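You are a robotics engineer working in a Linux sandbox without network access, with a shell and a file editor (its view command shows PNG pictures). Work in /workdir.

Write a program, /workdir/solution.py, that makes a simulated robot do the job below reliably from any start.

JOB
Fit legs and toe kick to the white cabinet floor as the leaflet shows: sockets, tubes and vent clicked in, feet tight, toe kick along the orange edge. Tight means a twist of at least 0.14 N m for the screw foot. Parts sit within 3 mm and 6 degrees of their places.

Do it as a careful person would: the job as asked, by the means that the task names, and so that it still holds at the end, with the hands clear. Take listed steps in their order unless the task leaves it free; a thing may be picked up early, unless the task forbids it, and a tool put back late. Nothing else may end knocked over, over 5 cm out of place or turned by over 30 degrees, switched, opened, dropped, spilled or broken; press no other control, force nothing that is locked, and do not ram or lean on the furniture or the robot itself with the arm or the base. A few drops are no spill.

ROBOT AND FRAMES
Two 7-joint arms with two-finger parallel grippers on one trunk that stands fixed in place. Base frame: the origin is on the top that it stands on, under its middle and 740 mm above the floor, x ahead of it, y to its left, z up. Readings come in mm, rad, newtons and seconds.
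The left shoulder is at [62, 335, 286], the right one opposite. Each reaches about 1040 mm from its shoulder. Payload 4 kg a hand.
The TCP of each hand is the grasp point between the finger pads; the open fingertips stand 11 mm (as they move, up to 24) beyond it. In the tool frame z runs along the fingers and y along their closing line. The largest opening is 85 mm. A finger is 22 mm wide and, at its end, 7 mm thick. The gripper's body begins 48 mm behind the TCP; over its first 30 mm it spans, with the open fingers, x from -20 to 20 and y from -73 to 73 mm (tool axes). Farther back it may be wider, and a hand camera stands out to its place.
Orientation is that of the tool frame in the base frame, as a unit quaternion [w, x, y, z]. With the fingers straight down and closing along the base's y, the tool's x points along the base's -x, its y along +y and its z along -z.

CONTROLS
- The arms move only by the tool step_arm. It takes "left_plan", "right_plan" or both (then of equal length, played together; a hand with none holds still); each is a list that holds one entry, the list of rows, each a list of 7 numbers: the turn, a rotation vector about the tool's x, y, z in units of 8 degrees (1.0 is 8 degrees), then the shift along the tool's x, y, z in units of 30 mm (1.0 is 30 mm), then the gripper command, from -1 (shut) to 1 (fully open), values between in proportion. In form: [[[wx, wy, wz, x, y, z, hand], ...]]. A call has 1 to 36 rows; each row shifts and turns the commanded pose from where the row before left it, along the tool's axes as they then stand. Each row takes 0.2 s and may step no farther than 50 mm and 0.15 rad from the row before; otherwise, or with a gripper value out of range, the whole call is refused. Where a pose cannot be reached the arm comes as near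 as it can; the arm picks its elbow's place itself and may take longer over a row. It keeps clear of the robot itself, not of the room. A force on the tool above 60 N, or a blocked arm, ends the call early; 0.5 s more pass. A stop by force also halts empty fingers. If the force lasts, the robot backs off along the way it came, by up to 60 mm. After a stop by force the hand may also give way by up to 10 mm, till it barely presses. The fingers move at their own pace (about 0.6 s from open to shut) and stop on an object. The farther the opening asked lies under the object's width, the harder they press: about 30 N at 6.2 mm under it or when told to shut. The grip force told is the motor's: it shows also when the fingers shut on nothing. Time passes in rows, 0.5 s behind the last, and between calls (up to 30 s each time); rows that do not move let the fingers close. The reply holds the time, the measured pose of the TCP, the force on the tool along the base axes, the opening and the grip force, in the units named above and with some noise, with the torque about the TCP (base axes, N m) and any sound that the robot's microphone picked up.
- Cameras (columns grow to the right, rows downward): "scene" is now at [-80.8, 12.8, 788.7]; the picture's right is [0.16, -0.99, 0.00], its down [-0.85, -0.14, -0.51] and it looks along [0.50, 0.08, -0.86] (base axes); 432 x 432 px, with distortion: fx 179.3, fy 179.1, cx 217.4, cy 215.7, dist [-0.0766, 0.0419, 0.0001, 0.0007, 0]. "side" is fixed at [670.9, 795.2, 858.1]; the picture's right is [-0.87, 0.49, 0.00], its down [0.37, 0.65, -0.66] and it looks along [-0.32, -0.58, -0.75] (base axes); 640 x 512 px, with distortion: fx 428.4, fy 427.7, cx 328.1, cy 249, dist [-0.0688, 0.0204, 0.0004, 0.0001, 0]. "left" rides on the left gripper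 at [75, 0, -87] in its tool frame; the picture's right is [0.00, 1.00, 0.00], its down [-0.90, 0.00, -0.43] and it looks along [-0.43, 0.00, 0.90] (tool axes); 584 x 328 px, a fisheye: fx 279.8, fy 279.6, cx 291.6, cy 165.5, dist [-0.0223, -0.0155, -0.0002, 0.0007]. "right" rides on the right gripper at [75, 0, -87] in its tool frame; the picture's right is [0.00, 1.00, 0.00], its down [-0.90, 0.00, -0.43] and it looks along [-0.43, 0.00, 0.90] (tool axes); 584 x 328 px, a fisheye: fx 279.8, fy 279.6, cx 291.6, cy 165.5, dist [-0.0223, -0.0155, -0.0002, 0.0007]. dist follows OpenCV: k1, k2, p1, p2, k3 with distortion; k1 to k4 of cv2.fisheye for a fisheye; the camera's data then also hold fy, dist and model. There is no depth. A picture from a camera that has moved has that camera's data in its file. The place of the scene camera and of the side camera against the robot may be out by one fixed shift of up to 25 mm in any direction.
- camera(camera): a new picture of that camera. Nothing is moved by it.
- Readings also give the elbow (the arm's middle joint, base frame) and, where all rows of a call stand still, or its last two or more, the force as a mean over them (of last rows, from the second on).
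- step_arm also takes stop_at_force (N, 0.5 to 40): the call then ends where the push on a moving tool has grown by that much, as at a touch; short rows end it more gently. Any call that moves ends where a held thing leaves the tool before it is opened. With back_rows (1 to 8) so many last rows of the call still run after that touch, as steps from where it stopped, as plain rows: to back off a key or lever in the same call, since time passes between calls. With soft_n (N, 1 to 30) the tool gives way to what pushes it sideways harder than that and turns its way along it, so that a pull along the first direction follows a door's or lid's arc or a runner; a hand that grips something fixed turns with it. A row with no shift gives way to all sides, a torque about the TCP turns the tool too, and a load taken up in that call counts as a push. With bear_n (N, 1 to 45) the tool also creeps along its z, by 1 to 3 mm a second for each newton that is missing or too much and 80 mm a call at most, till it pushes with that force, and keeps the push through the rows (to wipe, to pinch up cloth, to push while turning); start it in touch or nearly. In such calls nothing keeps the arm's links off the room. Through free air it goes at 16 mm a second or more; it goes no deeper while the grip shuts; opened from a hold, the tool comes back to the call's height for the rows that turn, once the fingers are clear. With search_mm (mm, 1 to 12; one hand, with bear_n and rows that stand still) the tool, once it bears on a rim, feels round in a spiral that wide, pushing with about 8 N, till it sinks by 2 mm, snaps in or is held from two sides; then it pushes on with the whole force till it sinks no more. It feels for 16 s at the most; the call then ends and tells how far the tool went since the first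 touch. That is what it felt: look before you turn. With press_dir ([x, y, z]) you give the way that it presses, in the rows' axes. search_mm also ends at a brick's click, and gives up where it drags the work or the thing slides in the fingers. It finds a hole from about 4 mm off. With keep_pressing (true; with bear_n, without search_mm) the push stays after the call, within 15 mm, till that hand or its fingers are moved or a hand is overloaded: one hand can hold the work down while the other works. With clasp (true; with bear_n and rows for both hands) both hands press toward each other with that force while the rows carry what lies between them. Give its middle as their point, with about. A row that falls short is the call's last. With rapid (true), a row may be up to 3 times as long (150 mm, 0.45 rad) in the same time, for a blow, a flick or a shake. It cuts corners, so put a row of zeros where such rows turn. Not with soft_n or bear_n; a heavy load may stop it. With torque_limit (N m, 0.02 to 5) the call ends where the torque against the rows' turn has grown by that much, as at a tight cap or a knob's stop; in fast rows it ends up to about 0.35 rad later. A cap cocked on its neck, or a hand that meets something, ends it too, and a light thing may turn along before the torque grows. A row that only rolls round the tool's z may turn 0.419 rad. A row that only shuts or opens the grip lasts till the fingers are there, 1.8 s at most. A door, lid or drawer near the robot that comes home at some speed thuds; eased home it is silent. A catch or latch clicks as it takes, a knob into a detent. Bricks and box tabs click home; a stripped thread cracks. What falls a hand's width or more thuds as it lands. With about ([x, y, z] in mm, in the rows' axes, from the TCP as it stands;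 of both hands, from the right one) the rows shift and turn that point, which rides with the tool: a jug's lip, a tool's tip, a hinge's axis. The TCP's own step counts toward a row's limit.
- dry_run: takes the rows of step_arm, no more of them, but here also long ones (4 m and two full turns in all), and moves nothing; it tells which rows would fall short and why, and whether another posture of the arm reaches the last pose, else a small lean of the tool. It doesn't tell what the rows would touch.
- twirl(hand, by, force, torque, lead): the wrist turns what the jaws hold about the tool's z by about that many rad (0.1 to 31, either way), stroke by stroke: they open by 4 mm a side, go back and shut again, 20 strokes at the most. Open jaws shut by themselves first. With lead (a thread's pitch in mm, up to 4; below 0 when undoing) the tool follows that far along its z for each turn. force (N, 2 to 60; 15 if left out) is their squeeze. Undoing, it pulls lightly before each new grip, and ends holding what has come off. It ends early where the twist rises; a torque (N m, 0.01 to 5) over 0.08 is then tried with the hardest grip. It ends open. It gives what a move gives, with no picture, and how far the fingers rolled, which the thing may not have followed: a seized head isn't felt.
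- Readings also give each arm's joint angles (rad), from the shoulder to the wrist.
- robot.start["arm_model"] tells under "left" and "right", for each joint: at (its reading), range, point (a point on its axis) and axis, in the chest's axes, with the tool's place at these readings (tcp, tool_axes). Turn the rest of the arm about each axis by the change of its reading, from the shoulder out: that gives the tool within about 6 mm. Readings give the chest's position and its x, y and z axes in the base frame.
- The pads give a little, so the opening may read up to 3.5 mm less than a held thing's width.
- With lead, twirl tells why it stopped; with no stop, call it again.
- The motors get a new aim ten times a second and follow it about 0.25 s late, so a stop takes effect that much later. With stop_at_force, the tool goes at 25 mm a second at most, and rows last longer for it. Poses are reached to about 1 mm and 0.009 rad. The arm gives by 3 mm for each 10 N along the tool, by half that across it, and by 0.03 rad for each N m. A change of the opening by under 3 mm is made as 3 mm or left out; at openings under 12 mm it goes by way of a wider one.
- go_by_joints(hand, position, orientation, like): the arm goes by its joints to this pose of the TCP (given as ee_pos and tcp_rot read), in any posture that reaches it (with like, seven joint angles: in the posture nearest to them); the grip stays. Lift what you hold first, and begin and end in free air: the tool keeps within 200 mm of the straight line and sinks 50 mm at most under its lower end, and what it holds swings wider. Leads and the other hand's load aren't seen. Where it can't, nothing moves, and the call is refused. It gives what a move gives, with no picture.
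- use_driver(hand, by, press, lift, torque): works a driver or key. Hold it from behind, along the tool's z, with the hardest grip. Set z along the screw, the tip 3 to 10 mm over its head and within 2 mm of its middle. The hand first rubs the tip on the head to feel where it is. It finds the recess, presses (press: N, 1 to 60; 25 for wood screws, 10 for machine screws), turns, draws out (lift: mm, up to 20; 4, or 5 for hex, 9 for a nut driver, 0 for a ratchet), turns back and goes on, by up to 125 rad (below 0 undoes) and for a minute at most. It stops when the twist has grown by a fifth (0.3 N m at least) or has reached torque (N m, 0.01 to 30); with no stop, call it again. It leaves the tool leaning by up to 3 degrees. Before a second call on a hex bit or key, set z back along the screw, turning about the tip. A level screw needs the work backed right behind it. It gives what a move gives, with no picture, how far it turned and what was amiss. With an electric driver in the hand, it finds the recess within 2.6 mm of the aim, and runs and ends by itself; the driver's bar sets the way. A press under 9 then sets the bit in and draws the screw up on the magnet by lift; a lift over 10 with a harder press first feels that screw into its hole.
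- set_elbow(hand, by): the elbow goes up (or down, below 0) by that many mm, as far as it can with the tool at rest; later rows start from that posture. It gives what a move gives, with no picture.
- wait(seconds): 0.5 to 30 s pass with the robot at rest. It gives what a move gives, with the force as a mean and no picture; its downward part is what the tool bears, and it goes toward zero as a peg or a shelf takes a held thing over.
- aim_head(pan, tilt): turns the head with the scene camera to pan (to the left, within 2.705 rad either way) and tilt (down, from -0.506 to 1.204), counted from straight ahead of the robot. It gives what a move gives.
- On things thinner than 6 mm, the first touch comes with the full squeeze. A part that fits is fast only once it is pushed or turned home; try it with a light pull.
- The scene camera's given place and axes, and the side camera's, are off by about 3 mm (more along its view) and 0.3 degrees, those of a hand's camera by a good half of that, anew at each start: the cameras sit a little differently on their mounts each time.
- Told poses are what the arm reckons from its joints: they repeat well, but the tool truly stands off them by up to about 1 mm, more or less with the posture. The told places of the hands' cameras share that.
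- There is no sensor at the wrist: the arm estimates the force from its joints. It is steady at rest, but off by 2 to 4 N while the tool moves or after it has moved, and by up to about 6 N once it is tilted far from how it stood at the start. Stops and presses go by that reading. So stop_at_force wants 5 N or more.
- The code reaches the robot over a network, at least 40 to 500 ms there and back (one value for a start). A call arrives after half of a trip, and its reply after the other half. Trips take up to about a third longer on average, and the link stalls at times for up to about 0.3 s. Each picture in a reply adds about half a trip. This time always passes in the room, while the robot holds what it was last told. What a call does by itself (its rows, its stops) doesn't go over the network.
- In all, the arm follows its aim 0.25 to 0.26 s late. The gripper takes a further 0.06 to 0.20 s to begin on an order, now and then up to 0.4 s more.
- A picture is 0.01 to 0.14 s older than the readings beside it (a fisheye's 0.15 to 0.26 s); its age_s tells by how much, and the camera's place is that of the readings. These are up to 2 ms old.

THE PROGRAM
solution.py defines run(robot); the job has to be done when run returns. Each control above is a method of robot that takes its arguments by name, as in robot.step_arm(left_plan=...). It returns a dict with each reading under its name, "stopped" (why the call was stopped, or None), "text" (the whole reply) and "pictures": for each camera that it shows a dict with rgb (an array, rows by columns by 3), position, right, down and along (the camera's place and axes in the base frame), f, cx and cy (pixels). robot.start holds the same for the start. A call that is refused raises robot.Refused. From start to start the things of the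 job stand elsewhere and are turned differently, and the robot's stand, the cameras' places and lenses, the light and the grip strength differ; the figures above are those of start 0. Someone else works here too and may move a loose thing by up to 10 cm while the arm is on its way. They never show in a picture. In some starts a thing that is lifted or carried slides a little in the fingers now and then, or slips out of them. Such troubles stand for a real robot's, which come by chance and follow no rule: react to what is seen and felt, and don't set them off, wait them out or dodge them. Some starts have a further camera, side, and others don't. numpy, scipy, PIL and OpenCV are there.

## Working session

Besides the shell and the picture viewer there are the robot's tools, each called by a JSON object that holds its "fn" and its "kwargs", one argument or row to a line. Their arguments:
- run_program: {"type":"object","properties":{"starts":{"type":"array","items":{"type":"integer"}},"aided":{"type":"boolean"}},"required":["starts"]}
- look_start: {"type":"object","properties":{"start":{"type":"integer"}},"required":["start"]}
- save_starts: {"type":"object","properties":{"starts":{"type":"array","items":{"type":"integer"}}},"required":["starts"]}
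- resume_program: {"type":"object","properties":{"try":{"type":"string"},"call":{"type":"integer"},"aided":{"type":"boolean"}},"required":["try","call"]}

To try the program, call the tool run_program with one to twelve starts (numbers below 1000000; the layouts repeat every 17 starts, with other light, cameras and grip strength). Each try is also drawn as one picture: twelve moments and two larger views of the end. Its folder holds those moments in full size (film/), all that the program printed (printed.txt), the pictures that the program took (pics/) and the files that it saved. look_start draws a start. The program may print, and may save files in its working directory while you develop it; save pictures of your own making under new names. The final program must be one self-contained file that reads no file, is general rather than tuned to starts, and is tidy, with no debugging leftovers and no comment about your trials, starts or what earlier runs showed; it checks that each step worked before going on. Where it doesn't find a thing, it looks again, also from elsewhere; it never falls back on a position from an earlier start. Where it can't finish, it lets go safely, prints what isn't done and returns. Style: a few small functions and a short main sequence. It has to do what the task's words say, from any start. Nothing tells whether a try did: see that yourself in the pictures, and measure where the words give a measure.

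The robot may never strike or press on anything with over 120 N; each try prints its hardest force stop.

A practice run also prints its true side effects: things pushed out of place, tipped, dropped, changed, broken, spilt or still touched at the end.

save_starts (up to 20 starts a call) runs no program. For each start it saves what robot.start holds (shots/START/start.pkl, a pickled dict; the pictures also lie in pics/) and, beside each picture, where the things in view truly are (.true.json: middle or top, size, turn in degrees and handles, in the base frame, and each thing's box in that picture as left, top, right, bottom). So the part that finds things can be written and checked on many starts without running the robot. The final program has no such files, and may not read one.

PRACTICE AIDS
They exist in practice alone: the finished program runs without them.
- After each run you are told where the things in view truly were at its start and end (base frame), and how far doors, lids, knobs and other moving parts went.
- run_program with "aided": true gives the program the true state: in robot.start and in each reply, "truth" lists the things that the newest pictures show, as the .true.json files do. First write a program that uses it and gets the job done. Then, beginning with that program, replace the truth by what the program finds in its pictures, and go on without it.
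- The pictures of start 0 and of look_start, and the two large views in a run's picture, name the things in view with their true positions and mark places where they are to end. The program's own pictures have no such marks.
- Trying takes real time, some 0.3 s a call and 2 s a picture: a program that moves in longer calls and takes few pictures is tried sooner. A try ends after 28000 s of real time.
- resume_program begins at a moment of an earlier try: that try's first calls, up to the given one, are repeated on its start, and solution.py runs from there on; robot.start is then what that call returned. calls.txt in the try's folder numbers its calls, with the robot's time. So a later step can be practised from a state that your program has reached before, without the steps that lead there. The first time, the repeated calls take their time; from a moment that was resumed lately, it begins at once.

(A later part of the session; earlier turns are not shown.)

```bash
cd /workdir; cat src/c_arm.py src/d_vision.py
```

```text
# ---------------------------------------------------------------- the arms

class Arm:
    """Kinematics of one arm. Its joints turn about z, y, z, y, z, y, z when it stands straight up."""

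    def __init__(self, start, hand):
        model = start["arm_model"][hand]
        chest, tool = frame(*start["chest position"]), frame(*model["tcp"])
        chest[:3, :3] = np.transpose(start["chest axes"])
        tool[:3, :3] = Rotation.from_matrix(np.transpose(model["tool_axes"])).as_matrix()
        self.hand, self.limits, self.at = hand, np.array(model["range"]), np.array(model["at"])
        self.tool, self.points = chest @ tool, apply(chest, np.array(model["point"]))
        self.axes = unit(np.array(model["axis"]) @ chest[:3, :3].T)
        self.tool, self.points, self.axes = self.forward(np.zeros(7))
        self.at = np.zeros(7)
        self.shoulder = self.points[1]

    def forward(self, angles):
        """Tool pose, joint places and joint axes for one posture or a stack of them."""
        vectors = (angles - self.at)[..., None] * self.axes
        turns = Rotation.from_rotvec(vectors.reshape(-1, 3)).as_matrix().reshape(*angles.shape, 3, 3)
        pose = np.zeros(angles.shape[:-1] + (4, 4)) + np.eye(4)
        points, axes = [], []
        for i in range(7):
            points.append(pose[..., :3, :3] @ self.points[i] + pose[..., :3, 3])
            axes.append(pose[..., :3, :3] @ self.axes[i])
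            pose[..., :3, :3] = pose[..., :3, :3] @ turns[..., i, :, :]
            pose[..., :3, 3] = points[-1] - pose[..., :3, :3] @ self.points[i]
        return pose @ self.tool, np.stack(points, -2), np.stack(axes, -2)

    def follow(self, goals, angles, rounds=6):
        """Postures near the given ones that reach the goals, and which of them are good."""
        for _ in range(rounds):
            poses, points, axes = self.forward(angles)
            error = np.c_[(goals - poses)[:, :3, 3] / 300, turn_of(goals @ inv(poses))]
            jacobian = np.concatenate([np.cross(axes, poses[:, None, :3, 3] - points) / 300, axes], -1)
            square = jacobian.swapaxes(1, 2) @ jacobian + 2e-4 * np.eye(6)
            angles = angles + np.clip(jacobian @ np.linalg.solve(square, error[..., None]), -0.4, 0.4)[..., 0]
        within = (angles > self.limits[:, 0] + 0.06) & (angles < self.limits[:, 1] - 0.06)
        return angles, within.all(1) & (abs(error).max(1) < 0.004) & (angles[:, 3] > 0.3)

    def reach(self, goals, swivel=0.0):
        """Elbow-up postures for the goals with the third joint at about swivel, and which are good."""
        upper, fore = norm(self.points[3] - self.shoulder), norm(self.points[5] - self.points[3])
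        wrist = goals[:, :3, 3] - norm(self.tool[:3, 3] - self.points[5]) * goals[:, :3, 2] - self.shoulder
        bend = np.arccos(np.clip(((wrist ** 2).sum(1) - upper ** 2 - fore ** 2) / (2 * upper * fore), -1, 1))
        ahead, aside = fore * np.sin(bend) * np.cos(swivel), fore * np.sin(bend) * np.sin(swivel)
        out = np.sqrt(np.maximum(wrist[:, 0] ** 2 + wrist[:, 1] ** 2 - aside ** 2, 1))
        pan = np.arctan2(wrist[:, 1], wrist[:, 0]) - np.arctan2(aside, out)
        lean = np.arctan2(out, wrist[:, 2]) - np.arctan2(ahead, upper + fore * np.cos(bend))
        signs = np.sign(self.axes[:, 1:].sum(1))
        angles = np.c_[pan, lean, swivel + 0 * pan, bend, np.zeros((len(goals), 3))]
        straight = self.forward(angles * signs)[0][:, :3, :3] @ self.tool[:3, :3].T
        rest = straight.swapaxes(1, 2) @ goals[:, :3, :3] @ self.tool[:3, :3].T
        flip = np.where(rest[:, 0, 2] < -0.3 * abs(rest[:, 1, 2]), -1, 1)
        angles[:, 4] = np.arctan2(flip * rest[:, 1, 2], flip * rest[:, 0, 2])
        angles[:, 5] = flip * np.arccos(np.clip(rest[:, 2, 2], -1, 1))
        angles[:, 6] = np.arctan2(flip * rest[:, 2, 1], -flip * rest[:, 2, 0])
        return self.follow(goals, (angles * signs + np.pi) % (2 * np.pi) - np.pi, 4)

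    def spine(self, angles):
        """Points along the middle of the links, from above the shoulder to the gripper's body."""
        poses, joints, _ = self.forward(angles)
        knots = [joints[..., 1, :], joints[..., 3, :], joints[..., 5, :], poses[..., :3, 3]]
        shares = ((0.45, 0.6, 0.8, 1.0), (0.2, 0.4, 0.6, 0.8, 1.0), (0.2, 0.4, 0.6, 0.8))
        return np.stack([a + share * (b - a) for a, b, some in zip(knots, knots[1:], shares) for share in some], -2)


class Relief:
    """Heights of everything on the table, on a grid."""

    CELL, CORNER, SHAPE = 2.0, np.array([-240.0, -900.0]), (560, 900)

    def __init__(self, heights, things):
        self.heights = heights.copy()
        for thing in things:
            for solid in thing.kind.solids:
                points = apply(thing.pose, solid.skin(8))
                cells = np.round((points[:, :2] - self.CORNER) / self.CELL).astype(np.int32)[:, ::-1]
                layer = cv2.fillConvexPoly(np.zeros_like(heights), cv2.convexHull(cells), points[:, 2].max())
                self.heights = np.maximum(self.heights, layer)
        self.heights = cv2.dilate(self.heights, np.ones((3, 3)))

    @classmethod
    def cells(cls):
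        return cls.CORNER + cls.CELL * lattice(*map(np.arange, cls.SHAPE))

    def height(self, points):
        cells = np.clip(np.round((points[..., :2] - self.CORNER) / self.CELL), 0, np.array(self.SHAPE) - 1).astype(int)
        return self.heights[cells[..., 0], cells[..., 1]]

    def clearance(self, poses, points):
        """For each pose, the least height of the points above what lies under them."""
        chunks = (apply(poses[i:i + 500], points) for i in range(0, len(poses), 500))
        return np.concatenate([np.zeros(0)] + [(c[..., 2] - self.height(c)).min(-1) for c in chunks])


class Robot:
    """The robot's controls, with the newest readings kept at hand."""

    def __init__(self, controls):
        self.controls, self.reading = controls, controls.start
        self.arms = {hand: Arm(controls.start, hand) for hand in HANDS}
        self.opening = {hand: 85.0 for hand in HANDS}
        self.clicks = 0

    def call(self, control, **arguments):
        """Run a control and return why it was stopped, or None."""
        reply = getattr(self.controls, control)(**arguments)
        self.reading = {**self.reading, **reply}
        self.clicks += any(word in str(reply.get("heard")) for word in ("snap", "click"))
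        return reply["stopped"]

    def pose(self, hand):
        pose = frame(*self.reading[hand + "_ee_pos"])
        pose[:3, :3] = Rotation.from_quat(np.roll(self.reading[hand + "_tcp_rot"], -1)).as_matrix()
        return pose

    def angles(self, hand):
        return np.array(self.reading[hand + "_joint angles"])

    def width(self, hand):
        return self.reading[hand + "_width"]

    def force(self, hand):
        return np.array(self.reading[hand + "_ft_force"])

    def rows(self, hand, steps, **options):
        plan = [[*map(float, step), self.opening[hand] / 42.5 - 1] for step in steps]
        return self.call("step_arm", **{hand + "_plan": [plan]}, **options)

    def move(self, hand, goal, stride=25.0, **options):
        """Take the tool straight to the goal, by at most stride a row."""
        change = inv(self.pose(hand)) @ goal
        turn, shift = turn_of(change), change[:3, 3]
        count = int(np.clip(np.ceil(max(norm(shift) / stride, norm(turn) / 0.12)), 1, 36))
        shifts = Rotation.from_rotvec(np.outer(np.arange(count) / count, -turn)).apply(shift / count)
        return self.rows(hand, [(*np.degrees(turn / count) / 8, *step / 30) for step in shifts], **options)

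    def nudge(self, hand, x=0.0, y=0.0, z=0.0, stride=25.0, **options):
        return self.move(hand, shifted(self.pose(hand), x, y, z), stride, **options)

    def press(self, hand, force, **options):
        """Bear straight down with this force for a while."""
        return self.rows(hand, np.zeros((8, 6)), bear_n=force, press_dir=(-self.pose(hand)[2, :3]).tolist(), **options)

    def grip(self, hand, opening):
        self.opening[hand] = float(np.clip(opening, 0, 85))
        self.rows(hand, np.zeros((2, 6)))

    def swing(self, hand, angles):
        """Go to a posture by the joints, in pieces that keep the tool near a straight line."""
        postures = np.linspace(self.angles(hand), angles, 21)
        poses = self.arms[hand].forward(postures)[0]
        places = poses[:, :3, 3]
        bow = norm(places - np.linspace(places[0], places[-1], 21), axis=1).max()
        if bow < 150 and places[:, 2].min() > min(places[0, 2], places[-1, 2]) - 30:
            quaternion = np.roll(Rotation.from_matrix(poses[-1, :3, :3]).as_quat(), 1)
            try:
                return self.call("go_by_joints", hand=hand, position=places[-1].tolist(),
                                 orientation=quaternion.tolist(), like=angles.tolist())
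            except self.controls.Refused:
                if abs(postures[-1] - postures[0]).max() < 0.5:
                    return self.move(hand, poses[-1])
        return self.swing(hand, postures[10]) or self.swing(hand, angles)


def other(hand):
    return HANDS[hand == "left"]


def links_clear(arm, postures, relief, neighbour):
    """Which postures keep the links off the table's load and off the other arm, given by its spine."""
    spine = arm.spine(postures)
    hull = spine[:, :-2, None] + 56 * np.array([[1, 0, 0], [-1, 0, 0], [0, 1, 0], [0, -1, 0], [0, 0, -1]])
    apart = norm(spine[:, :, None] - neighbour, axis=-1).min((1, 2))
    return ((hull[..., 2] - relief.height(hull)).min((1, 2)) > 0) & (apart > 150)


def plan_path(arm, start, goal, relief, cloud, neighbour):
    """Postures from start to goal between which the gripper and its load, the cloud, pass freely."""
    ends = arm.forward(np.array([start, goal]))[0]
    least = np.minimum(relief.clearance(ends, cloud) - 1, 20)

    def free(a, b):
        postures = np.linspace(a, b, int(abs(b - a).max() / 0.02) + 2)
        needed = np.full(len(postures), 20.0)
        for end, slack in zip((start, goal), least):
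            needed = np.minimum(needed, slack + 100 * abs(postures - end).max(1))
        return ((relief.clearance(arm.forward(postures)[0], cloud) >= needed).all()
                and links_clear(arm, postures[1:], relief, neighbour).all())

    if free(start, goal):
        return [goal]
    rises = (50, 110, 200, 320)
    exits = []
    for end, pose in zip((start, goal), ends):
        postures, good = arm.follow(np.array([shifted(pose, z=z) for z in rises]), np.tile(end, (len(rises), 1)), 10)
        exits.append([end] + [posture for posture in postures[good] if free(end, posture)])
    routes = [[a, b] for a, b in product(*exits)]
    random = np.random.default_rng(0)
    for spread in np.linspace(0.1, 0.8, 250):
        a, b = (some[random.integers(len(some))] for some in exits)
        via = a + random.uniform(0.2, 0.8) * (b - a) + spread * random.normal(size=7) * [1, 0.6, 0.5, 0.6, 0.5, 0.6, 1]
        routes.append([a, np.clip(via, arm.limits[:, 0] + 0.1, arm.limits[:, 1] - 0.1), b])
    routes.sort(key=lambda route: norm(np.diff([start, *route, goal], axis=0), axis=1).sum() + 0.4 * len(route))
    for route in routes:
        if all(free(a, b) for a, b in zip(route, route[1:])):
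            return [posture for posture in route if posture is not start and posture is not goal] + [goal]
    return None


# ---------------------------------------------------------------- seeing

MAST = [box((-132, 66), (-34, 34), (70, 108), ROBOT), Round(46, 0, 0, 75, ROBOT)] + [
    box((-40 - 0.235 * z, 20 - 0.235 * z), (-28, 28), (108 + z, 148 + z), ROBOT) for z in range(0, 400, 40)]


LEVELS = {0: (1, 1), HOLLOW: (0.15, 0.15), DARK: (0.15, 0.5), LIGHT: (0.7, 2.0), METAL: (0.55, 2.0), WHITE: (1.5, 2.4)}  # side, top


def ramp(values, zero, one):
    return np.clip((values - zero) / (one - zero), 0, 1)


def robot_clouds(robot):
    """Clouds of points, each round a convex piece of the robot."""
    clouds = [solid.skin(20) for solid in MAST]
    ball = 56 * unit(box((-1, 1), (-1, 1), (-1, 1), ROBOT).skin(1))
    for hand, arm in robot.arms.items():
        clouds += [apply(robot.pose(hand), cloud) for cloud in finger_clouds(robot.width(hand))]
        clouds.append(Round(50, 0, 0, arm.shoulder[2] + 55, ROBOT, *arm.points[0, :2]).skin(30))
        spine = np.vstack([arm.shoulder, arm.spine(robot.angles(hand))[:-3]])
        clouds += [np.vstack([a + ball, b + ball]) for a, b in zip(spine, spine[1:])]
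    return clouds


def finger_clouds(width):
    clouds = [solid.skin(8) for solid in finger_solids(width)]
    for i, side in ((2, -1), (5, 1)):
        clouds[i] = np.vstack([clouds[i] - [0, 0, 7], box((-18, 18), (20 * side, 72 * side), (-90, -66), ROBOT).skin(8)])
    return clouds + [box((-36, 36), (-40, 40), (-100, -82), ROBOT).skin(8)]


class View:
    """A picture from a hand's fisheye camera."""

    def __init__(self, picture, hand, hidden, panel=None):
        """hidden: clouds of points, each round a convex piece of the robot."""
        self.hand, self.picture, self.hidden = hand, picture, hidden
        self.pose = frame(*picture["position"])
        self.pose[:3, :3] = np.transpose([picture["right"], picture["down"], picture["along"]])
        self.pose[:3, :3] = Rotation.from_matrix(self.pose[:3, :3]).as_matrix()
        red, green, blue = cv2.split(picture["rgb"].astype(np.float32))
        tint = green - (red + blue) / 2
        table = (tint > 0.12 * green) & (green > np.maximum(blue, 40))
        level, cast = (np.median(green[table]), np.median(tint[table])) if table.sum() > 2000 else (100.0, 20.0)
        self.level, self.tint, self.warmth = green / level, tint / cast, (red - blue) / level
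        self.lay_panel(panel)

    @property
    def eye(self):
        return self.pose[:3, 3]

    def project(self, points):
        x, y, z = np.moveaxis((points - self.eye) @ self.pose[:3, :3], -1, 0)
        radius = np.hypot(x, y) + 1e-9
        angle = np.minimum(np.arctan2(radius, z), 1.45)
        scale = angle * np.polyval([*self.picture["dist"][::-1], 1], angle ** 2) / radius
        lens = self.picture
        return np.stack([lens["f"] * x * scale + lens["cx"], lens["fy"] * y * scale + lens["cy"]], -1)

    def covered(self, clouds):
        mask = np.zeros(self.level.shape, np.uint8)
        for cloud in clouds:
            ahead = cloud[unit(cloud - self.eye) @ self.pose[:3, 2] > 0.15]
            if len(ahead) > 2:
                cv2.fillConvexPoly(mask, cv2.convexHull(np.round(self.project(ahead)).astype(np.int32)), 1)
        return mask

    @cached_property
    def free(self):
        """1 where the picture shows the room, 0 at its rim and where the robot is in the way."""
        rows, columns = np.indices(self.level.shape)
        inside = np.hypot(columns - self.picture["cx"], rows - self.picture["cy"]) < 0.96 * self.picture["f"]
        return (inside & (cv2.dilate(self.covered(self.hidden), np.ones((5, 5))) == 0)).astype(np.float32)

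    def hide(self, cloud):
        self.free *= cv2.dilate(self.covered([cloud]), np.ones((7, 7))) == 0

    def lay_panel(self, panel):
        """Note where the cabinet floor's top lies in the picture."""
        self.on_panel = self.covered([] if panel is None else [apply(panel, PANEL_FACE)]).astype(np.float32)
        vars(self).pop("classes", None)

    @cached_property
    def classes(self):
        """How far each pixel is ground (table or cabinet floor), dark or light, and whether it counts."""
        ground = ramp(self.tint / np.maximum(self.level, 0.05), 0.35, 0.65) * ramp(self.level, 0.28, 0.45)
        seen = self.on_panel * self.free > 0
        if seen.sum() > 500:
            ground = np.maximum(ground, seen * ramp(self.level / np.percentile(self.level[seen], 70), 0.8, 0.9))
        rest = (1 - ground) * ramp(abs(self.warmth) / np.maximum(self.level, 0.5), 0.45, 0.25)
        light = ramp(self.level, 0.65, 0.95)
        classes = np.dstack([ground, rest * (1 - light), rest * light, np.ones_like(light)])
        return (classes * self.free[..., None]).astype(np.float32)


def sample(image, pixels):
    return cv2.remap(image, pixels.astype(np.float32), None, cv2.INTER_LINEAR)


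def expected_level(view, kind, pose, points):
    """How bright the view should be in line with these points of the part's frame; the table is 1."""
    eye = apply(inv(pose), view.eye[None])[0]
    rays = unit(points - eye + np.array([[0, 0, 0], [0.013, 0.007, 0], [0, 0.005, 0.011], [-0.004, 0.012, -0.006]])[:, None])
    depths, shades = kind.cast(eye, rays)
    hits = rays * np.minimum(depths, 1e4)[..., None]
    normals = np.linalg.svd((hits - hits.mean(0)).swapaxes(0, 1))[2][:, 2]
    upward = ramp(-np.sign((normals * rays[0]).sum(1)) * (normals @ pose[2, :3]), 0.1, 0.9)
    side, top = np.transpose([LEVELS[shade] for shade in shades[0]])
    backdrop = 1 + 1.3 * (kind.name != PANEL.name) * sample(view.on_panel, view.project(apply(pose, points))[None])[0]
    return np.where(shades[0], side + upward * (top - side), backdrop)


def outline(view, kind, pose):
    """Points of the part at which the view should show an edge, ways across it, and the step in brightness."""
    eye = apply(inv(pose), view.eye[None])[0]
    spacing = norm(eye - kind.middle) / 70
    points, ways = (np.vstack(some) for some in zip(*(solid.edges(spacing, eye) for solid in kind.solids)))
    across = unit(np.cross(ways, points - eye))
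    before, after = (expected_level(view, kind, pose, points + 0.15 * side * across) for side in (-1, 1))
    shown = (abs(np.log(after / before)) > 0.5) & (sample(view.free, view.project(apply(pose, points))[None])[0] > 0.99)
    return points[shown], across[shown], (after - before)[shown]


def edge_profiles(view, kind, place, values, offsets):
    """Edge strength across each point of the outline, and how each value moves those points, in pixels."""
    pose = place(view, values)
    points, across, steps = outline(view, kind, pose)
    if not len(points):
        return np.zeros((0, len(offsets))), np.zeros((0, len(values)))
    pixels = view.project(apply(pose, points))
    normals = unit(view.project(apply(pose, points + 0.1 * across)) - pixels)
    moves = [((view.project(apply(place(view, values + 0.01 * step), points)) - pixels) * normals).sum(1) / 0.01
             for step in np.eye(len(values))]
    normals = normals[:, None]
    line, sideways = pixels[:, None] + offsets[:, None] * normals, normals[..., ::-1] * [1, -1]
    rise = sum(way * sample(view.level, line + 0.7 * way * normals + side * sideways)
               for way, side in product((-1, 1), (-1, 0, 1))) / 3
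    strength = np.maximum(rise * np.sign(steps)[:, None], 0) / (abs(steps)[:, None] + 0.15)
    return strength * (sample(view.free, line) > 0.99), np.transpose(moves)


def fit(views, kind, place, spread, start=None):
    """Lay the part's outline on the edges in the views.

    place(view, values) gives its pose; spread tells how far from zero each value may well be.
    Returns the values, the share of the outline that lies on edges, and the values' uncertainty.
    """
    spread = np.array(spread, float)
    values = np.zeros(len(spread)) if start is None else np.array(start, float)
    random = np.random.default_rng(0)
    for stage in range(4):
        span = 6 if stage or start is not None else 40
        offsets = np.arange(-span, span + 0.1, 0.5)
        strength, moves = map(np.vstack, zip(*(edge_profiles(view, kind, place, values, offsets) for view in views)))
        if len(moves) < 12:
            return values, 0.0, spread
        change = np.zeros(len(values))
        for scale in (1.0, 0.4, 0.15) if span > 6 else ():
            tries = change + scale * spread * random.normal(size=(1500, len(values))) * (np.arange(1500)[:, None] > 0)
            blurred = cv2.GaussianBlur(strength, (0, 1), 1 + 2 * scale)
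            columns = np.clip(np.round(2 * (tries @ moves.T + span)).astype(int), 0, len(offsets) - 1)
            merit = (blurred / (blurred + 0.12))[np.arange(len(moves)), columns].mean(1)
            change = tries[np.argmax(merit - 0.008 * ((tries / spread) ** 2).sum(1))]
        for window in (2.0, 1.5, 1.2, 1.0, 1.0, 1.0, 1.0, 1.0):
            nearby = np.exp(-0.5 * ((offsets - (moves @ change)[:, None]) / window) ** 2)
            energy = (nearby * strength ** 2).sum(1) + 1e-9
            found = (nearby * strength ** 2) @ offsets / energy
            trust = energy / (energy + 0.012 * nearby.sum(1)) / (1 + ((found - moves @ change) / (0.5 * window)) ** 2)
            stiffness = moves.T @ (trust[:, None] * moves) + np.diag(spread ** -2.0)
            change = np.linalg.solve(stiffness, moves.T @ (trust * found) - values / spread ** 2)
        values = values + change
    return values, float((trust > 0.3).mean()), np.sqrt(np.diag(inv(stiffness)))


def fit_resting(views, thing, spread=(3, 3, 5)):
    """The thing's pose slid and turned on its support to suit the views, and how well it then suits them."""
    middle, pose = thing.middle, thing.pose
    turns = len(thing.kind.yaws(pose, 30)) > 1

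    def place(view, values):
        return frame(*middle + values[[0, 1, 3]], yaw=values[2] * turns) @ frame(*-middle) @ pose

    values, share, _ = fit(views, thing.kind, place, [*spread, 3 if thing.kind is BOARD else 1e-3])
    return place(None, values), share


def fit_held(view, kind, tool, hold, spread):
    """The tool's pose in the held part's frame, as the view shows it, and how well that suits the view."""
    turns = kind in (SOCKET, CLIP)

    def place(view, values):
        return shifted(tool, *values[:3]) @ frame(pitch=values[3]) @ inv(hold) @ frame(yaw=values[4] * turns)

    values, share, _ = fit([view], kind, place, spread)
    return inv(place(None, values)) @ tool, share


def peg_turn(view, pose):
    """By how many degrees a socket at this pose must be turned to have its pegs where the view shows them."""
    eye = apply(inv(pose), view.eye[None])[0]
    points = lattice(np.arange(-32, 32, 0.5), np.arange(-32, 32, 0.5), [0.0]).reshape(-1, 3)
    points = points[(abs(norm(points, axis=1) - 22) < 9)]
    plate = Round(25.6, 0, 10.7, 37, DARK).entry(eye, unit(points - eye))
    pixels = view.project(apply(pose, points))[None]
    shown = np.isinf(plate) & (sample(view.free, pixels)[0] > 0.99)
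    if shown.sum() < 100:
        return 0.0
    level = sample(view.level, pixels)[0][shown]
    darkness = ramp(level, 0.9 * np.median(level), 0.25)
    merits = []
    for turn in range(0, 90, 2):
        back = frame(yaw=-turn)
        spot = apply(back, eye[None])[0]
        pegs = SOCKET.cast(spot, unit(apply(back, points[shown]) - spot))[1] > 0
        merits.append((darkness[pegs] - 0.3).sum())
    return 2.0 * np.argmax(merits)


def chamfer_is_down(view, pose):
    """Whether the lead-in chamfer of a vent lying on its face is where the pose has it, at the bottom."""
    eye = apply(inv(pose), view.eye[None])[0]
    face = lattice([-6.5 * np.sign(eye[0])], np.sign(eye[1]) * np.arange(57, 59.6, 0.5), np.arange(1, 37.1, 0.25))[0]
    levels = sample(view.level, view.project(apply(pose, face))).mean(0)
    steps = abs(levels[4:] - levels[:-4])
    return steps[2:14].max() > steps[-14:-2].max()


def calibrate(views, panel):
    """The cabinet floor's pose, and for each hand the shift and turn that its camera's told pose needs."""
    def correction(hand, values):
        x, y, z, *angles = values[3:].reshape(2, 6)[HANDS.index(hand)]
        return frame(x, y, z, *angles)

    def place(view, values):
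        pose = panel @ frame(values[0], values[1], 0, values[2])
        return pose if view is None else view.pose @ inv(correction(view.hand, values)) @ inv(view.pose) @ pose

    values, _, _ = fit(views, PANEL, place, [3, 3, 1] + 2 * [2, 2, 2, 0.25, 0.25, 0.25], np.zeros(15))
    return place(None, values), {hand: correction(hand, values) for hand in HANDS}
```

```bash
cd /workdir; cat src/e_find.py src/f_plan.py src/g_place.py
```

```text
# ---------------------------------------------------------------- finding things

PIXEL = 3.0
EVIDENCE = {0: (1, -0.6, -0.6), HOLLOW: (-1, 1, -1), DARK: (-1, 1, -1), LIGHT: (-1, -0.3, 1), METAL: (-0.7, 0.3, 1),
            WHITE: (-1, -1, 1)}   # what ground, dark and light say for a shade; 0 is the margin round a part


def level_points(cells, z):
    return np.concatenate([cells, (z + 0 * cells[..., 0])[..., None]], -1)


@lru_cache(None)
def stencil(kind, rest, yaw):
    """The part as seen from above: for each layer of height, what each cell says for it."""
    pose = frame(yaw=yaw) @ kind.rests[rest]
    reach = np.ceil(abs(apply(pose, kind.points)[:, :2]).max(0) / PIXEL) + 3
    cells = level_points(PIXEL * lattice(*(np.arange(-n, n + 1) for n in reach)), 0)
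    eye = apply(inv(pose), np.array([[0, 0, 1e5]]))[0]
    depth, shades = kind.cast(eye, unit(apply(inv(pose), cells) - eye))
    heights = np.where(shades, 1e5 - depth, -1).astype(np.float32)
    heights = np.where(shades, heights, cv2.dilate(heights, np.ones((5, 5))))
    shades[shades == HOLLOW] = DARK if kind is not PANEL else WHITE
    weights = np.zeros(shades.shape + (3,), np.float32)
    for shade in np.unique(shades):
        group = (shades == shade) & (heights >= 0)
        weights[group] = np.array(EVIDENCE[shade]) / group.sum() / len(np.unique(shades))
    layers = 8 * np.round(heights / 8)
    return {z: weights * (layers == z)[..., None] for z in np.unique(layers[heights >= 0])}


def best_views(views, thing, count=3):
    """The views that show the thing largest, from above and with the least in the way."""
    def merit(view):
        sight = view.eye - thing.middle
        shown = sample(view.free, view.project(apply(thing.pose, thing.kind.points[::7]))[None]).mean()
        return shown ** 2 * sight[2] ** 2 / norm(sight) ** 4
    merits = np.array([merit(view) for view in views])
    return [views[i] for i in np.argsort(-merits)[:count] if merits[i] > 0.15 * merits.max()]


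def support_under(panel, points):
    """The height of the table or the cabinet floor under the points."""
    if panel is None:
        return np.zeros(points.shape[:-1])
    return PANEL_TOP * (abs((points[..., :2] - panel[:2, 3]) @ panel[:2, :2]) < (113, 180)).all(-1)


class Search:
    """A search for parts in a stretch of the table, in the views laid over each other at several heights."""

    def __init__(self, views, panel, low=(-100, -790), high=(760, 790)):
        self.views, self.layers = views, {}
        self.cells = lattice(*(np.arange(a, b, PIXEL) for a, b in zip(low, high)))
        self.support = support_under(panel, self.cells)

    def layer(self, z):
        if z not in self.layers:
            points, total = level_points(self.cells, self.support + z), 1e-4
            for view in self.views:
                distance = norm(view.eye - points, axis=-1)
                weight = ((view.eye[2] - points[..., 2]) / distance) ** 6 * (400 / distance) ** 2
                total = total + weight[..., None] * sample(view.classes, view.project(points))
            self.layers[z] = (total[..., :3] / (total[..., 3:] + 0.02)).astype(np.float32)
        return self.layers[z]

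    def scores(self, kind, rest, yaw):
        total = 0
        for z, weights in stencil(kind, rest, yaw).items():
            rows, columns = np.array(weights.shape[:2]) // 2
            layer = cv2.copyMakeBorder(self.layer(z), rows, rows, columns, columns, cv2.BORDER_CONSTANT)
            total = total + cv2.matchTemplate(layer, weights, cv2.TM_CCORR)
        return total

    def find(self, kind, count, barred=False, doubt=0.0):
        """Likely places of the part as (merit, thing), up to count for each resting pose.

        barred: cells to leave out. doubt: what an unusual resting pose loses in merit; None leaves those out.
        """
        large, found = np.ptp(kind.points, axis=0).max() > 200, []
        for rest, (_, _, unusual) in enumerate(kind.leans):
            if unusual and doubt is None:
                continue
            yaws = kind.yaws(kind.rests[rest], 5 if large else 15)
            scores = np.array([self.scores(kind, rest, yaw) for yaw in yaws])
            best = np.where(barred, -1, scores.max(0))
            for _ in range(count):
                cell = np.unravel_index(best.argmax(), best.shape)
                if best[cell] < 0.25:
                    break
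                pose = frame(*self.cells[cell], self.support[cell], yaws[scores[:, cell[0], cell[1]].argmax()])
                thing = Thing(kind, pose @ kind.rests[rest])
                views = best_views(self.views, thing)
                for spread in ((5, 5, 2) if large else (3, 3, 7), (1.5, 1.5, 1.5)):
                    thing.pose, share = fit_resting(views, thing, spread)
                found.append((best[cell] + share - (doubt if unusual else 0), thing))
                best[norm(self.cells - self.cells[cell], axis=-1) < 28] = -1
        return sorted(found, key=lambda entry: -entry[0])


def footprint(thing, cells, margin):
    """Which cells of an even grid lie under the thing, or within the margin of it."""
    size = cells[1, 0, 0] - cells[0, 0, 0]
    mask = np.zeros(cells.shape[:2], np.uint8)
    corners = np.round((apply(thing.pose, thing.kind.points)[:, :2] - cells[0, 0]) / size).astype(np.int32)
    cv2.fillConvexPoly(mask, cv2.convexHull(corners[:, ::-1].copy()), 1)
    return cv2.dilate(mask, disc(margin / size)) > 0


def disc(radius):
    return cv2.getStructuringElement(cv2.MORPH_ELLIPSE, (2 * round(radius) + 1,) * 2)


def overlap(a, b):
    """Whether two things cannot both be where they are thought to be."""
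    def depth(one, two):
        points = apply(inv(two.pose) @ one.pose, np.vstack([one.kind.middle, one.kind.points]))
        return (np.ptp(two.kind.points, axis=0) / 2 - abs(points - two.kind.middle)).min(1).max()
    return norm(a.middle - b.middle) < 220 and max(depth(a, b), depth(b, a)) > 7


def alike(a, b):
    return a.kind is b.kind and norm(a.middle - b.middle) < 8 and abs(a.pose[2, 2] - b.pose[2, 2]) < 0.2


def orange_side_first(views, panel):
    """The cabinet floor's pose, turned so that the orange edge lies toward its -x."""
    def orange(x):
        edge = apply(panel, lattice([x - 2, x, x + 2], np.arange(-70, 71, 10), [9, PANEL_TOP]).reshape(1, -1, 3))
        return sum((sample(view.warmth * view.free, view.project(edge)) > 0.8).sum() for view in views)
    return panel if orange(-113) >= orange(113) else panel @ frame(yaw=180)


def bare_cells(views, panel):
    """Which cells of the relief some view shows as bare table or cabinet floor."""
    cells = Relief.cells()
    points = level_points(cells, support_under(panel, cells) + 2)
    bare = np.zeros(Relief.SHAPE, bool)
    for view in views:
        steep = unit(view.eye - points)[..., 2] > 0.6
        bare |= steep & (sample(view.classes[..., 0].copy(), view.project(points)) > 0.6)
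    return bare


def table_and_leaflet(bare):
    """The cells of the table, and those under the leaflet: the one wide thing on it that is not the cabinet floor."""
    def filled(mask):
        count, labels, stats, _ = cv2.connectedComponentsWithStats(mask)
        if count < 2:
            return mask > 0
        largest = cv2.findNonZero((labels == 1 + stats[1:, cv2.CC_STAT_AREA].argmax()).astype(np.uint8))
        return cv2.fillConvexPoly(np.zeros_like(mask), cv2.convexHull(largest), 1) > 0

    table = filled(cv2.morphologyEx(bare.astype(np.uint8), cv2.MORPH_OPEN, disc(3)))
    hidden = (table & ~bare).astype(np.uint8)
    return table, filled(cv2.morphologyEx(hidden, cv2.MORPH_OPEN, np.ones((45, 130), np.uint8)))


# ---------------------------------------------------------------- choosing grasps

HOVER = 70.0


def opening_for(width):
    return min(85.0, width + 10)


def hover_over(tools):
    """The poses from which the tool comes down, with the part staying between the pads."""
    across = tools[..., :3, 1]
    hovers = tools.copy()
    hovers[..., :3, 3] += HOVER * unit(np.array([0, 0, 1]) - across * across[..., 2:])
    return hovers


def postures_for(arm, tools, relief, neighbour):
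    """For each tool pose, a posture at the hover from which the arm can come down, and its cost (inf if none)."""
    postures, costs = np.zeros((len(tools), 7)), np.full(len(tools), np.inf)
    for swivel in (0.0, 0.7, -0.7, 1.3, -1.3):
        todo = np.flatnonzero(np.isinf(costs) & (norm(tools[:, :3, 3] - 310 * tools[:, :3, 2] - arm.shoulder, axis=1) < 735))
        if not len(todo):
            break
        low, good = arm.reach(tools[todo], swivel)
        if not good.any():
            continue
        todo, low = todo[good], low[good]
        high, good = arm.follow(hover_over(tools[todo]), low, 4)
        good &= (abs(high - low).max(1) < 0.9) & links_clear(arm, low, relief, neighbour)
        good &= links_clear(arm, high, relief, neighbour)
        room = np.minimum(*(np.minimum(q - arm.limits[:, 0], arm.limits[:, 1] - q).min(1) for q in (low, high)))
        strain = 0.3 * abs(swivel) + 3 * np.maximum(0.3 - room, 0) + 2 * np.maximum(0.6 - low[:, 3], 0)
        postures[todo[good]], costs[todo[good]] = high[good], strain[good]
    return postures, costs


def tool_costs(tools, widths, relief, least=0.8):
    """What speaks against these tool poses round a resting part: leaning and tight room; inf if they don't fit."""
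    costs = np.full(len(tools), np.inf)
    lean, roll = np.arccos(np.clip(-tools[:, 2, 2], -1, 1)), abs(tools[:, 2, 1])
    for width in np.unique(widths):
        todo = np.flatnonzero((widths == width) & (lean < 1.35) & (roll < 0.52))
        cloud = np.vstack([gripper_points(opening_for(width))] + [tip.skin(8) for tip in finger_solids(width + 4)[::3]])
        for points in (cloud[::9], cloud):
            todo = todo[relief.clearance(tools[todo], points) > least]
        todo = todo[relief.clearance(hover_over(tools[todo]), cloud[::3]) > 10]
        roomy = gripper_points(opening_for(width), 6.0)
        roomy = roomy[roomy[:, 2] < tip_reach(width) - 12]
        tight = relief.clearance(tools[todo], roomy) < 0
        costs[todo] = 0.8 * lean[todo] ** 2 + 2 * roll[todo] + 0.6 * tight
    return costs


Options = namedtuple("Options", "costs tools postures")     # each by pose, grasp and spin


def options(kind, poses, relief, arms, grasp=None):
    """For each hand: what it costs to hold the part at each pose by each grasp, at each spin about its axis.

    arms: for each hand, its arm and the spine of the other one. grasp: the only one to consider, with some leniency.
    """
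    holds, widths = kind.grasps[:2] if grasp is None else (grasp.hold[None], np.array([grasp.width]))
    spins = np.array([frame(yaw=yaw) for yaw in np.arange(0, 360, 360 / (kind.symmetry or 24))])
    tools = np.array(poses)[:, None, None] @ spins @ holds[:, None]
    flat = tools.reshape(-1, 4, 4)
    common = tool_costs(flat, np.broadcast_to(widths[:, None], tools.shape[:3]).ravel(), relief, -2 if grasp else 0.8)
    fitting, found = np.isfinite(common), {}
    for hand, (arm, neighbour) in arms.items():
        costs, postures = common.copy(), np.zeros((len(flat), 7))
        postures[fitting], strain = postures_for(arm, flat[fitting], relief, neighbour)
        costs[fitting] += strain
        found[hand] = Options(costs.reshape(tools.shape[:3]), tools, postures.reshape(*tools.shape[:3], 7))
    return found


def may_fit_with(kind, holds, widths):
    """Which grasps will do for fitting the part, not just for moving it."""
    upright = -holds[:, 2, 2]
    if kind is SOCKET:      # the camera has to see the pegs
        sight = unit(apply(holds, np.array([[75.0, 0, -87]]))[:, 0])
        return (widths < 45) & (upright > 0.6) & (sight[:, 2] < 0.8)
    if kind is FOOT:        # the wrist has to turn it
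        return upright > 0.995
    if kind is VENT:
        return (widths < 20) & (abs(holds[:, 1, 3]) < 12) & (upright > 0.85)
    return upright > {TUBE: 0.45, CLIP: 0.8, BOARD: 0.9}[kind]


# ---------------------------------------------------------------- the workplace

CAMERA = frame(75, 0, -87, pitch=-25.4)     # about where a hand's camera sits in the tool frame; it looks along z
COUNTS = {BOARD: 1, SOCKET: 4, CLIP: 2, TUBE: 4, FOOT: 4, VENT: 1}
SURVEY = {"left": [(570, 170), (330, 170), (90, 170), (90, 510), (330, 510), (570, 510)],
          "right": [(90, -510), (330, -510), (570, -510), (570, -170), (330, -170), (90, -170)]}


class Workplace:
    """What is known of the table, and the moves that keep clear of all that is on it."""

    def __init__(self, controls):
        self.robot = Robot(controls)
        self.corrections = {hand: np.eye(4) for hand in HANDS}
        self.panel = None
        self.loose = []
        self.doubted = []       # parts that were not there at a closer look, or could not be grasped
        self.fitted = []        # (kind, pose in the cabinet floor's frame)
        cells = Relief.cells()
        self.fixed = np.where((abs(cells[..., 1]) < 30) & (cells[..., 0] < 22), 900, 0).astype(np.float32)
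        for arm in self.robot.arms.values():
            self.fixed[norm(cells - arm.points[0, :2], axis=-1) < 49] = arm.shoulder[2] + 55
        self.fixed = Relief(self.fixed, [Thing(Kind("mast", MAST[:2], []), np.eye(4))]).heights
        self.clutter = np.full(Relief.SHAPE, 110, np.float32)      # heights to reckon with until the table is seen
        self.leaflet = np.where(cells[..., 0] > 470, 295, 0).astype(np.float32)
        self.parks = {hand: arm.reach(frame(*arm.shoulder[:2] * [3, 1.8], 340, pitch=180)[None])[0][0]
                      for hand, arm in self.robot.arms.items()}

    def fitted_things(self):
        return [Thing(kind, self.panel @ pose) for kind, pose in self.fitted]

    def relief(self, without=None, floor=0):
        things = [] if self.panel is None else [Thing(PANEL, self.panel), *self.fitted_things(), *self.loose]
        heights = np.max([self.fixed, self.clutter, self.leaflet], axis=0).clip(floor)
        return Relief(heights, [thing for thing in things if thing is not without])

    def arms(self, hands=HANDS):
        """Each arm, with the spine of the other one when that is parked."""
        arms = self.robot.arms
        return {hand: (arms[hand], arms[other(hand)].spine(self.parks[other(hand)])) for hand in hands}

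    def cloud(self, hand):
        """Points round the gripper, in the tool frame."""
        return gripper_points(round(self.robot.width(hand)), 6.0)

    def travel(self, hand, posture):
        """Take the hand to the posture along a free path."""
        robot = self.robot
        neighbour = robot.arms[other(hand)].spine(robot.angles(other(hand)))
        path = plan_path(robot.arms[hand], robot.angles(hand), posture, self.relief(floor=45), self.cloud(hand), neighbour)
        if path is None:
            raise Trouble("no free way for the arm")
        for waypoint in path:
            stopped = robot.swing(hand, waypoint)
            if stopped:
                raise Trouble(f"the arm stopped on its way: {stopped}")

    def park(self, hand):
        posture = np.r_[self.parks[hand][:6], np.clip(self.robot.angles(hand)[6], -2.8, 2.8)]
        arm = self.robot.arms[hand]
        if norm(arm.spine(posture) - arm.spine(self.robot.angles(hand)), axis=1).max() > 60:
            self.travel(hand, posture)

    def look(self, hand):
        robot = self.robot
        robot.call("wait", seconds=0.5)
        robot.call("camera", camera=hand)
        view = View(robot.reading["pictures"][hand], hand, robot_clouds(robot), self.panel)
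        view.pose = view.pose @ self.corrections[hand]
        return view

    def look_from(self, hand, tools, penalties=0.0):
        """A view from the nearest of these tool poses that the hand can take, or None."""
        robot, relief = self.robot, self.relief()
        arm, neighbour = robot.arms[hand], robot.arms[other(hand)].spine(robot.angles(other(hand)))
        postures, good = arm.reach(tools)
        good &= links_clear(arm, postures, relief, neighbour) & (relief.clearance(tools, self.cloud(hand)) > 15)
        if not good.any():
            return None
        self.travel(hand, postures[np.where(good, abs(postures - robot.angles(hand)).max(1) + penalties, np.inf).argmin()])
        return self.look(hand)

    def look_down(self, hand, x, y, height):
        """A view of the table from straight above, with the picture's long side across it if possible."""
        yaws, tilts, rises = lattice(np.arange(0, 360, 20), (8, -8), (0, 35, 70)).reshape(-1, 3).T
        tools = np.array([frame(x, y, height + rise, yaw, 180 + tilt) @ inv(CAMERA)
                          for yaw, tilt, rise in zip(yaws, tilts, rises)])
        return self.look_from(hand, tools, 2 * abs(np.sin(np.radians(yaws))) + (tilts < 0) + rises / 30)

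    def survey(self):
        """Look over the whole table and take stock of the cabinet floor, the loose parts and all else."""
        views = []
        for hand in HANDS:
            self.park(other(hand))
            views += filter(None, [self.look_down(hand, x, y, 470) for x, y in SURVEY[hand]])
        if self.panel is None:
            found = Search(views, None).find(PANEL, 3)
            if not found or found[0][0] < 0.9:
                raise Trouble("the cabinet floor was not found")
            self.panel = orange_side_first(views, found[0][1].pose)
            self.take_stock(views)
            self.calibrate_cameras(views)
        else:
            self.take_stock(views)

    def take_stock(self, views):
        for view in views:
            view.lay_panel(self.panel)
        bare, cells = bare_cells(views, self.panel), Relief.cells()
        table, leaflet = table_and_leaflet(bare | footprint(Thing(PANEL, self.panel), cells, 12))
        search = Search(views, self.panel)
        barred = sample((leaflet | ~table).astype(np.float32), (search.cells - Relief.CORNER)[..., ::-1] / Relief.CELL) > 0
        wanted = {kind: count - [k for k, _ in self.fitted].count(kind) for kind, count in COUNTS.items()}
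        found = [entry for kind, count in wanted.items() if count
                 for entry in search.find(kind, count + 2, barred, 0.25 if self.loose else None)]
        self.loose = []
        for merit, thing in self.ranked(found):
            if merit > 0.7 and wanted[thing.kind] and self.has_room(thing):
                wanted[thing.kind] -= 1
                self.loose.append(thing)
        for thing in [Thing(PANEL, self.panel), *self.loose]:
            bare |= footprint(thing, cells, 10) & (thing.kind is not BOARD)     # the toe kick's stand stays
        self.clutter = 29 * cv2.morphologyEx((~bare).astype(np.float32), cv2.MORPH_OPEN, disc(3))
        slope = np.minimum(10 + 1.85 * Relief.CELL * np.cumsum(leaflet, axis=0), 300) * leaflet
        self.leaflet = slope.astype(np.float32)

    def ranked(self, found):
        """The finds as (merit, thing), best first, with less merit for each time that the like was doubted."""
        doubts = [sum(alike(thing, doubted) for doubted in self.doubted) for _, thing in found]
        return sorted(((merit - 0.2 * doubt, thing) for (merit, thing), doubt in zip(found, doubts)), key=lambda entry: -entry[0])

    def has_room(self, thing):
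        return not any(overlap(thing, known) for known in self.loose + self.fitted_things())

    def calibrate_cameras(self, far_views):
        """Correct the told poses of both cameras by close views of the cabinet floor from opposite sides."""
        views = []
        for hand in reversed(HANDS):
            self.park(other(hand))
            for heading in (0, 180):
                turns, rises = lattice((0, -20, 20), (0, 40, 80)).reshape(-1, 2).T
                tools = np.array([self.panel @ frame(0, 0, 130 + rise, heading + turn, 180)
                                  for turn, rise in zip(turns, rises)])
                views += filter(None, [self.look_from(hand, tools, abs(turns) / 20 + rises / 20)])
        views += best_views(far_views, Thing(PANEL, self.panel), 4)
        self.panel, self.corrections = calibrate(views, self.panel)

    def assembly(self):
        """The cabinet floor with what is fitted to it, as one thing."""
        solids = PANEL.solids + [solid.moved(pose) for kind, pose in self.fitted for solid in kind.solids]
        return Thing(Kind("cabinet floor", solids, []), self.panel)

    def follow_panel(self, view):
        """Correct the cabinet floor's pose by this view; returns how far it has moved."""
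        before = self.panel
        fits = [fit_resting([view], self.assembly(), spread) for spread in ((1.5, 1.5, 0.5), (8, 8, 3))]
        pose, share = fits[fits[1][1] > fits[0][1] + 0.08]
        self.panel = pose if share > 0.35 else self.seek_panel(view.hand)
        return norm(apply(self.panel, PANEL_FACE) - apply(before, PANEL_FACE), axis=1).max()

    def seek_panel(self, hand):
        """Look for the cabinet floor from high above, after it has been moved."""
        view = self.look_down(hand, *self.panel[:2, 3], 470)
        if view is None:
            raise Trouble("the cabinet floor is not where it was")
        assembly, shifts = self.assembly().kind, lattice(*2 * [np.arange(-100, 101, 25)], [0]).reshape(-1, 3)
        fits = [fit_resting([view], Thing(assembly, shifted(self.panel, *shift)), (10, 10, 6)) for shift in shifts]
        return max(fits, key=lambda entry: entry[1])[0]

    def find_near(self, views, kind, place):
        """Note a part of this kind that the views show near the place and that is not known yet, if there is one."""
        search = Search(views, self.panel, place[:2] - 200, place[:2] + 200)
        barred = Relief(self.leaflet, []).height(search.cells) > 0
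        for merit, thing in self.ranked(search.find(kind, 6, barred, 0.1)):
            if merit > 0.85 and self.has_room(thing):
                thing.sure = any(alike(thing, doubted) for doubted in self.doubted)
                self.loose.append(thing)
                return True
        return False

    def seek(self, hand, kind, place):
        """Look for a part that has gone from the place: first round about it, then everywhere."""
        views = [self.look_down(hand, *place[:2] + (0, side), 340) for side in (-60, 60)]
        if not (any(views) and self.find_near(list(filter(None, views)), kind, place)):
            self.survey()

    def missing(self, view):
        """The loose parts near the camera in whose place the view shows bare ground."""
        def gone(thing):
            classes = sample(view.classes, view.project(apply(thing.pose, thing.kind.points))[None])[0].mean(0)
            return norm(thing.middle - view.eye) < 330 and classes[3] > 0.6 and classes[0] > 0.7 * classes[3]
        return list(filter(gone, self.loose))
```

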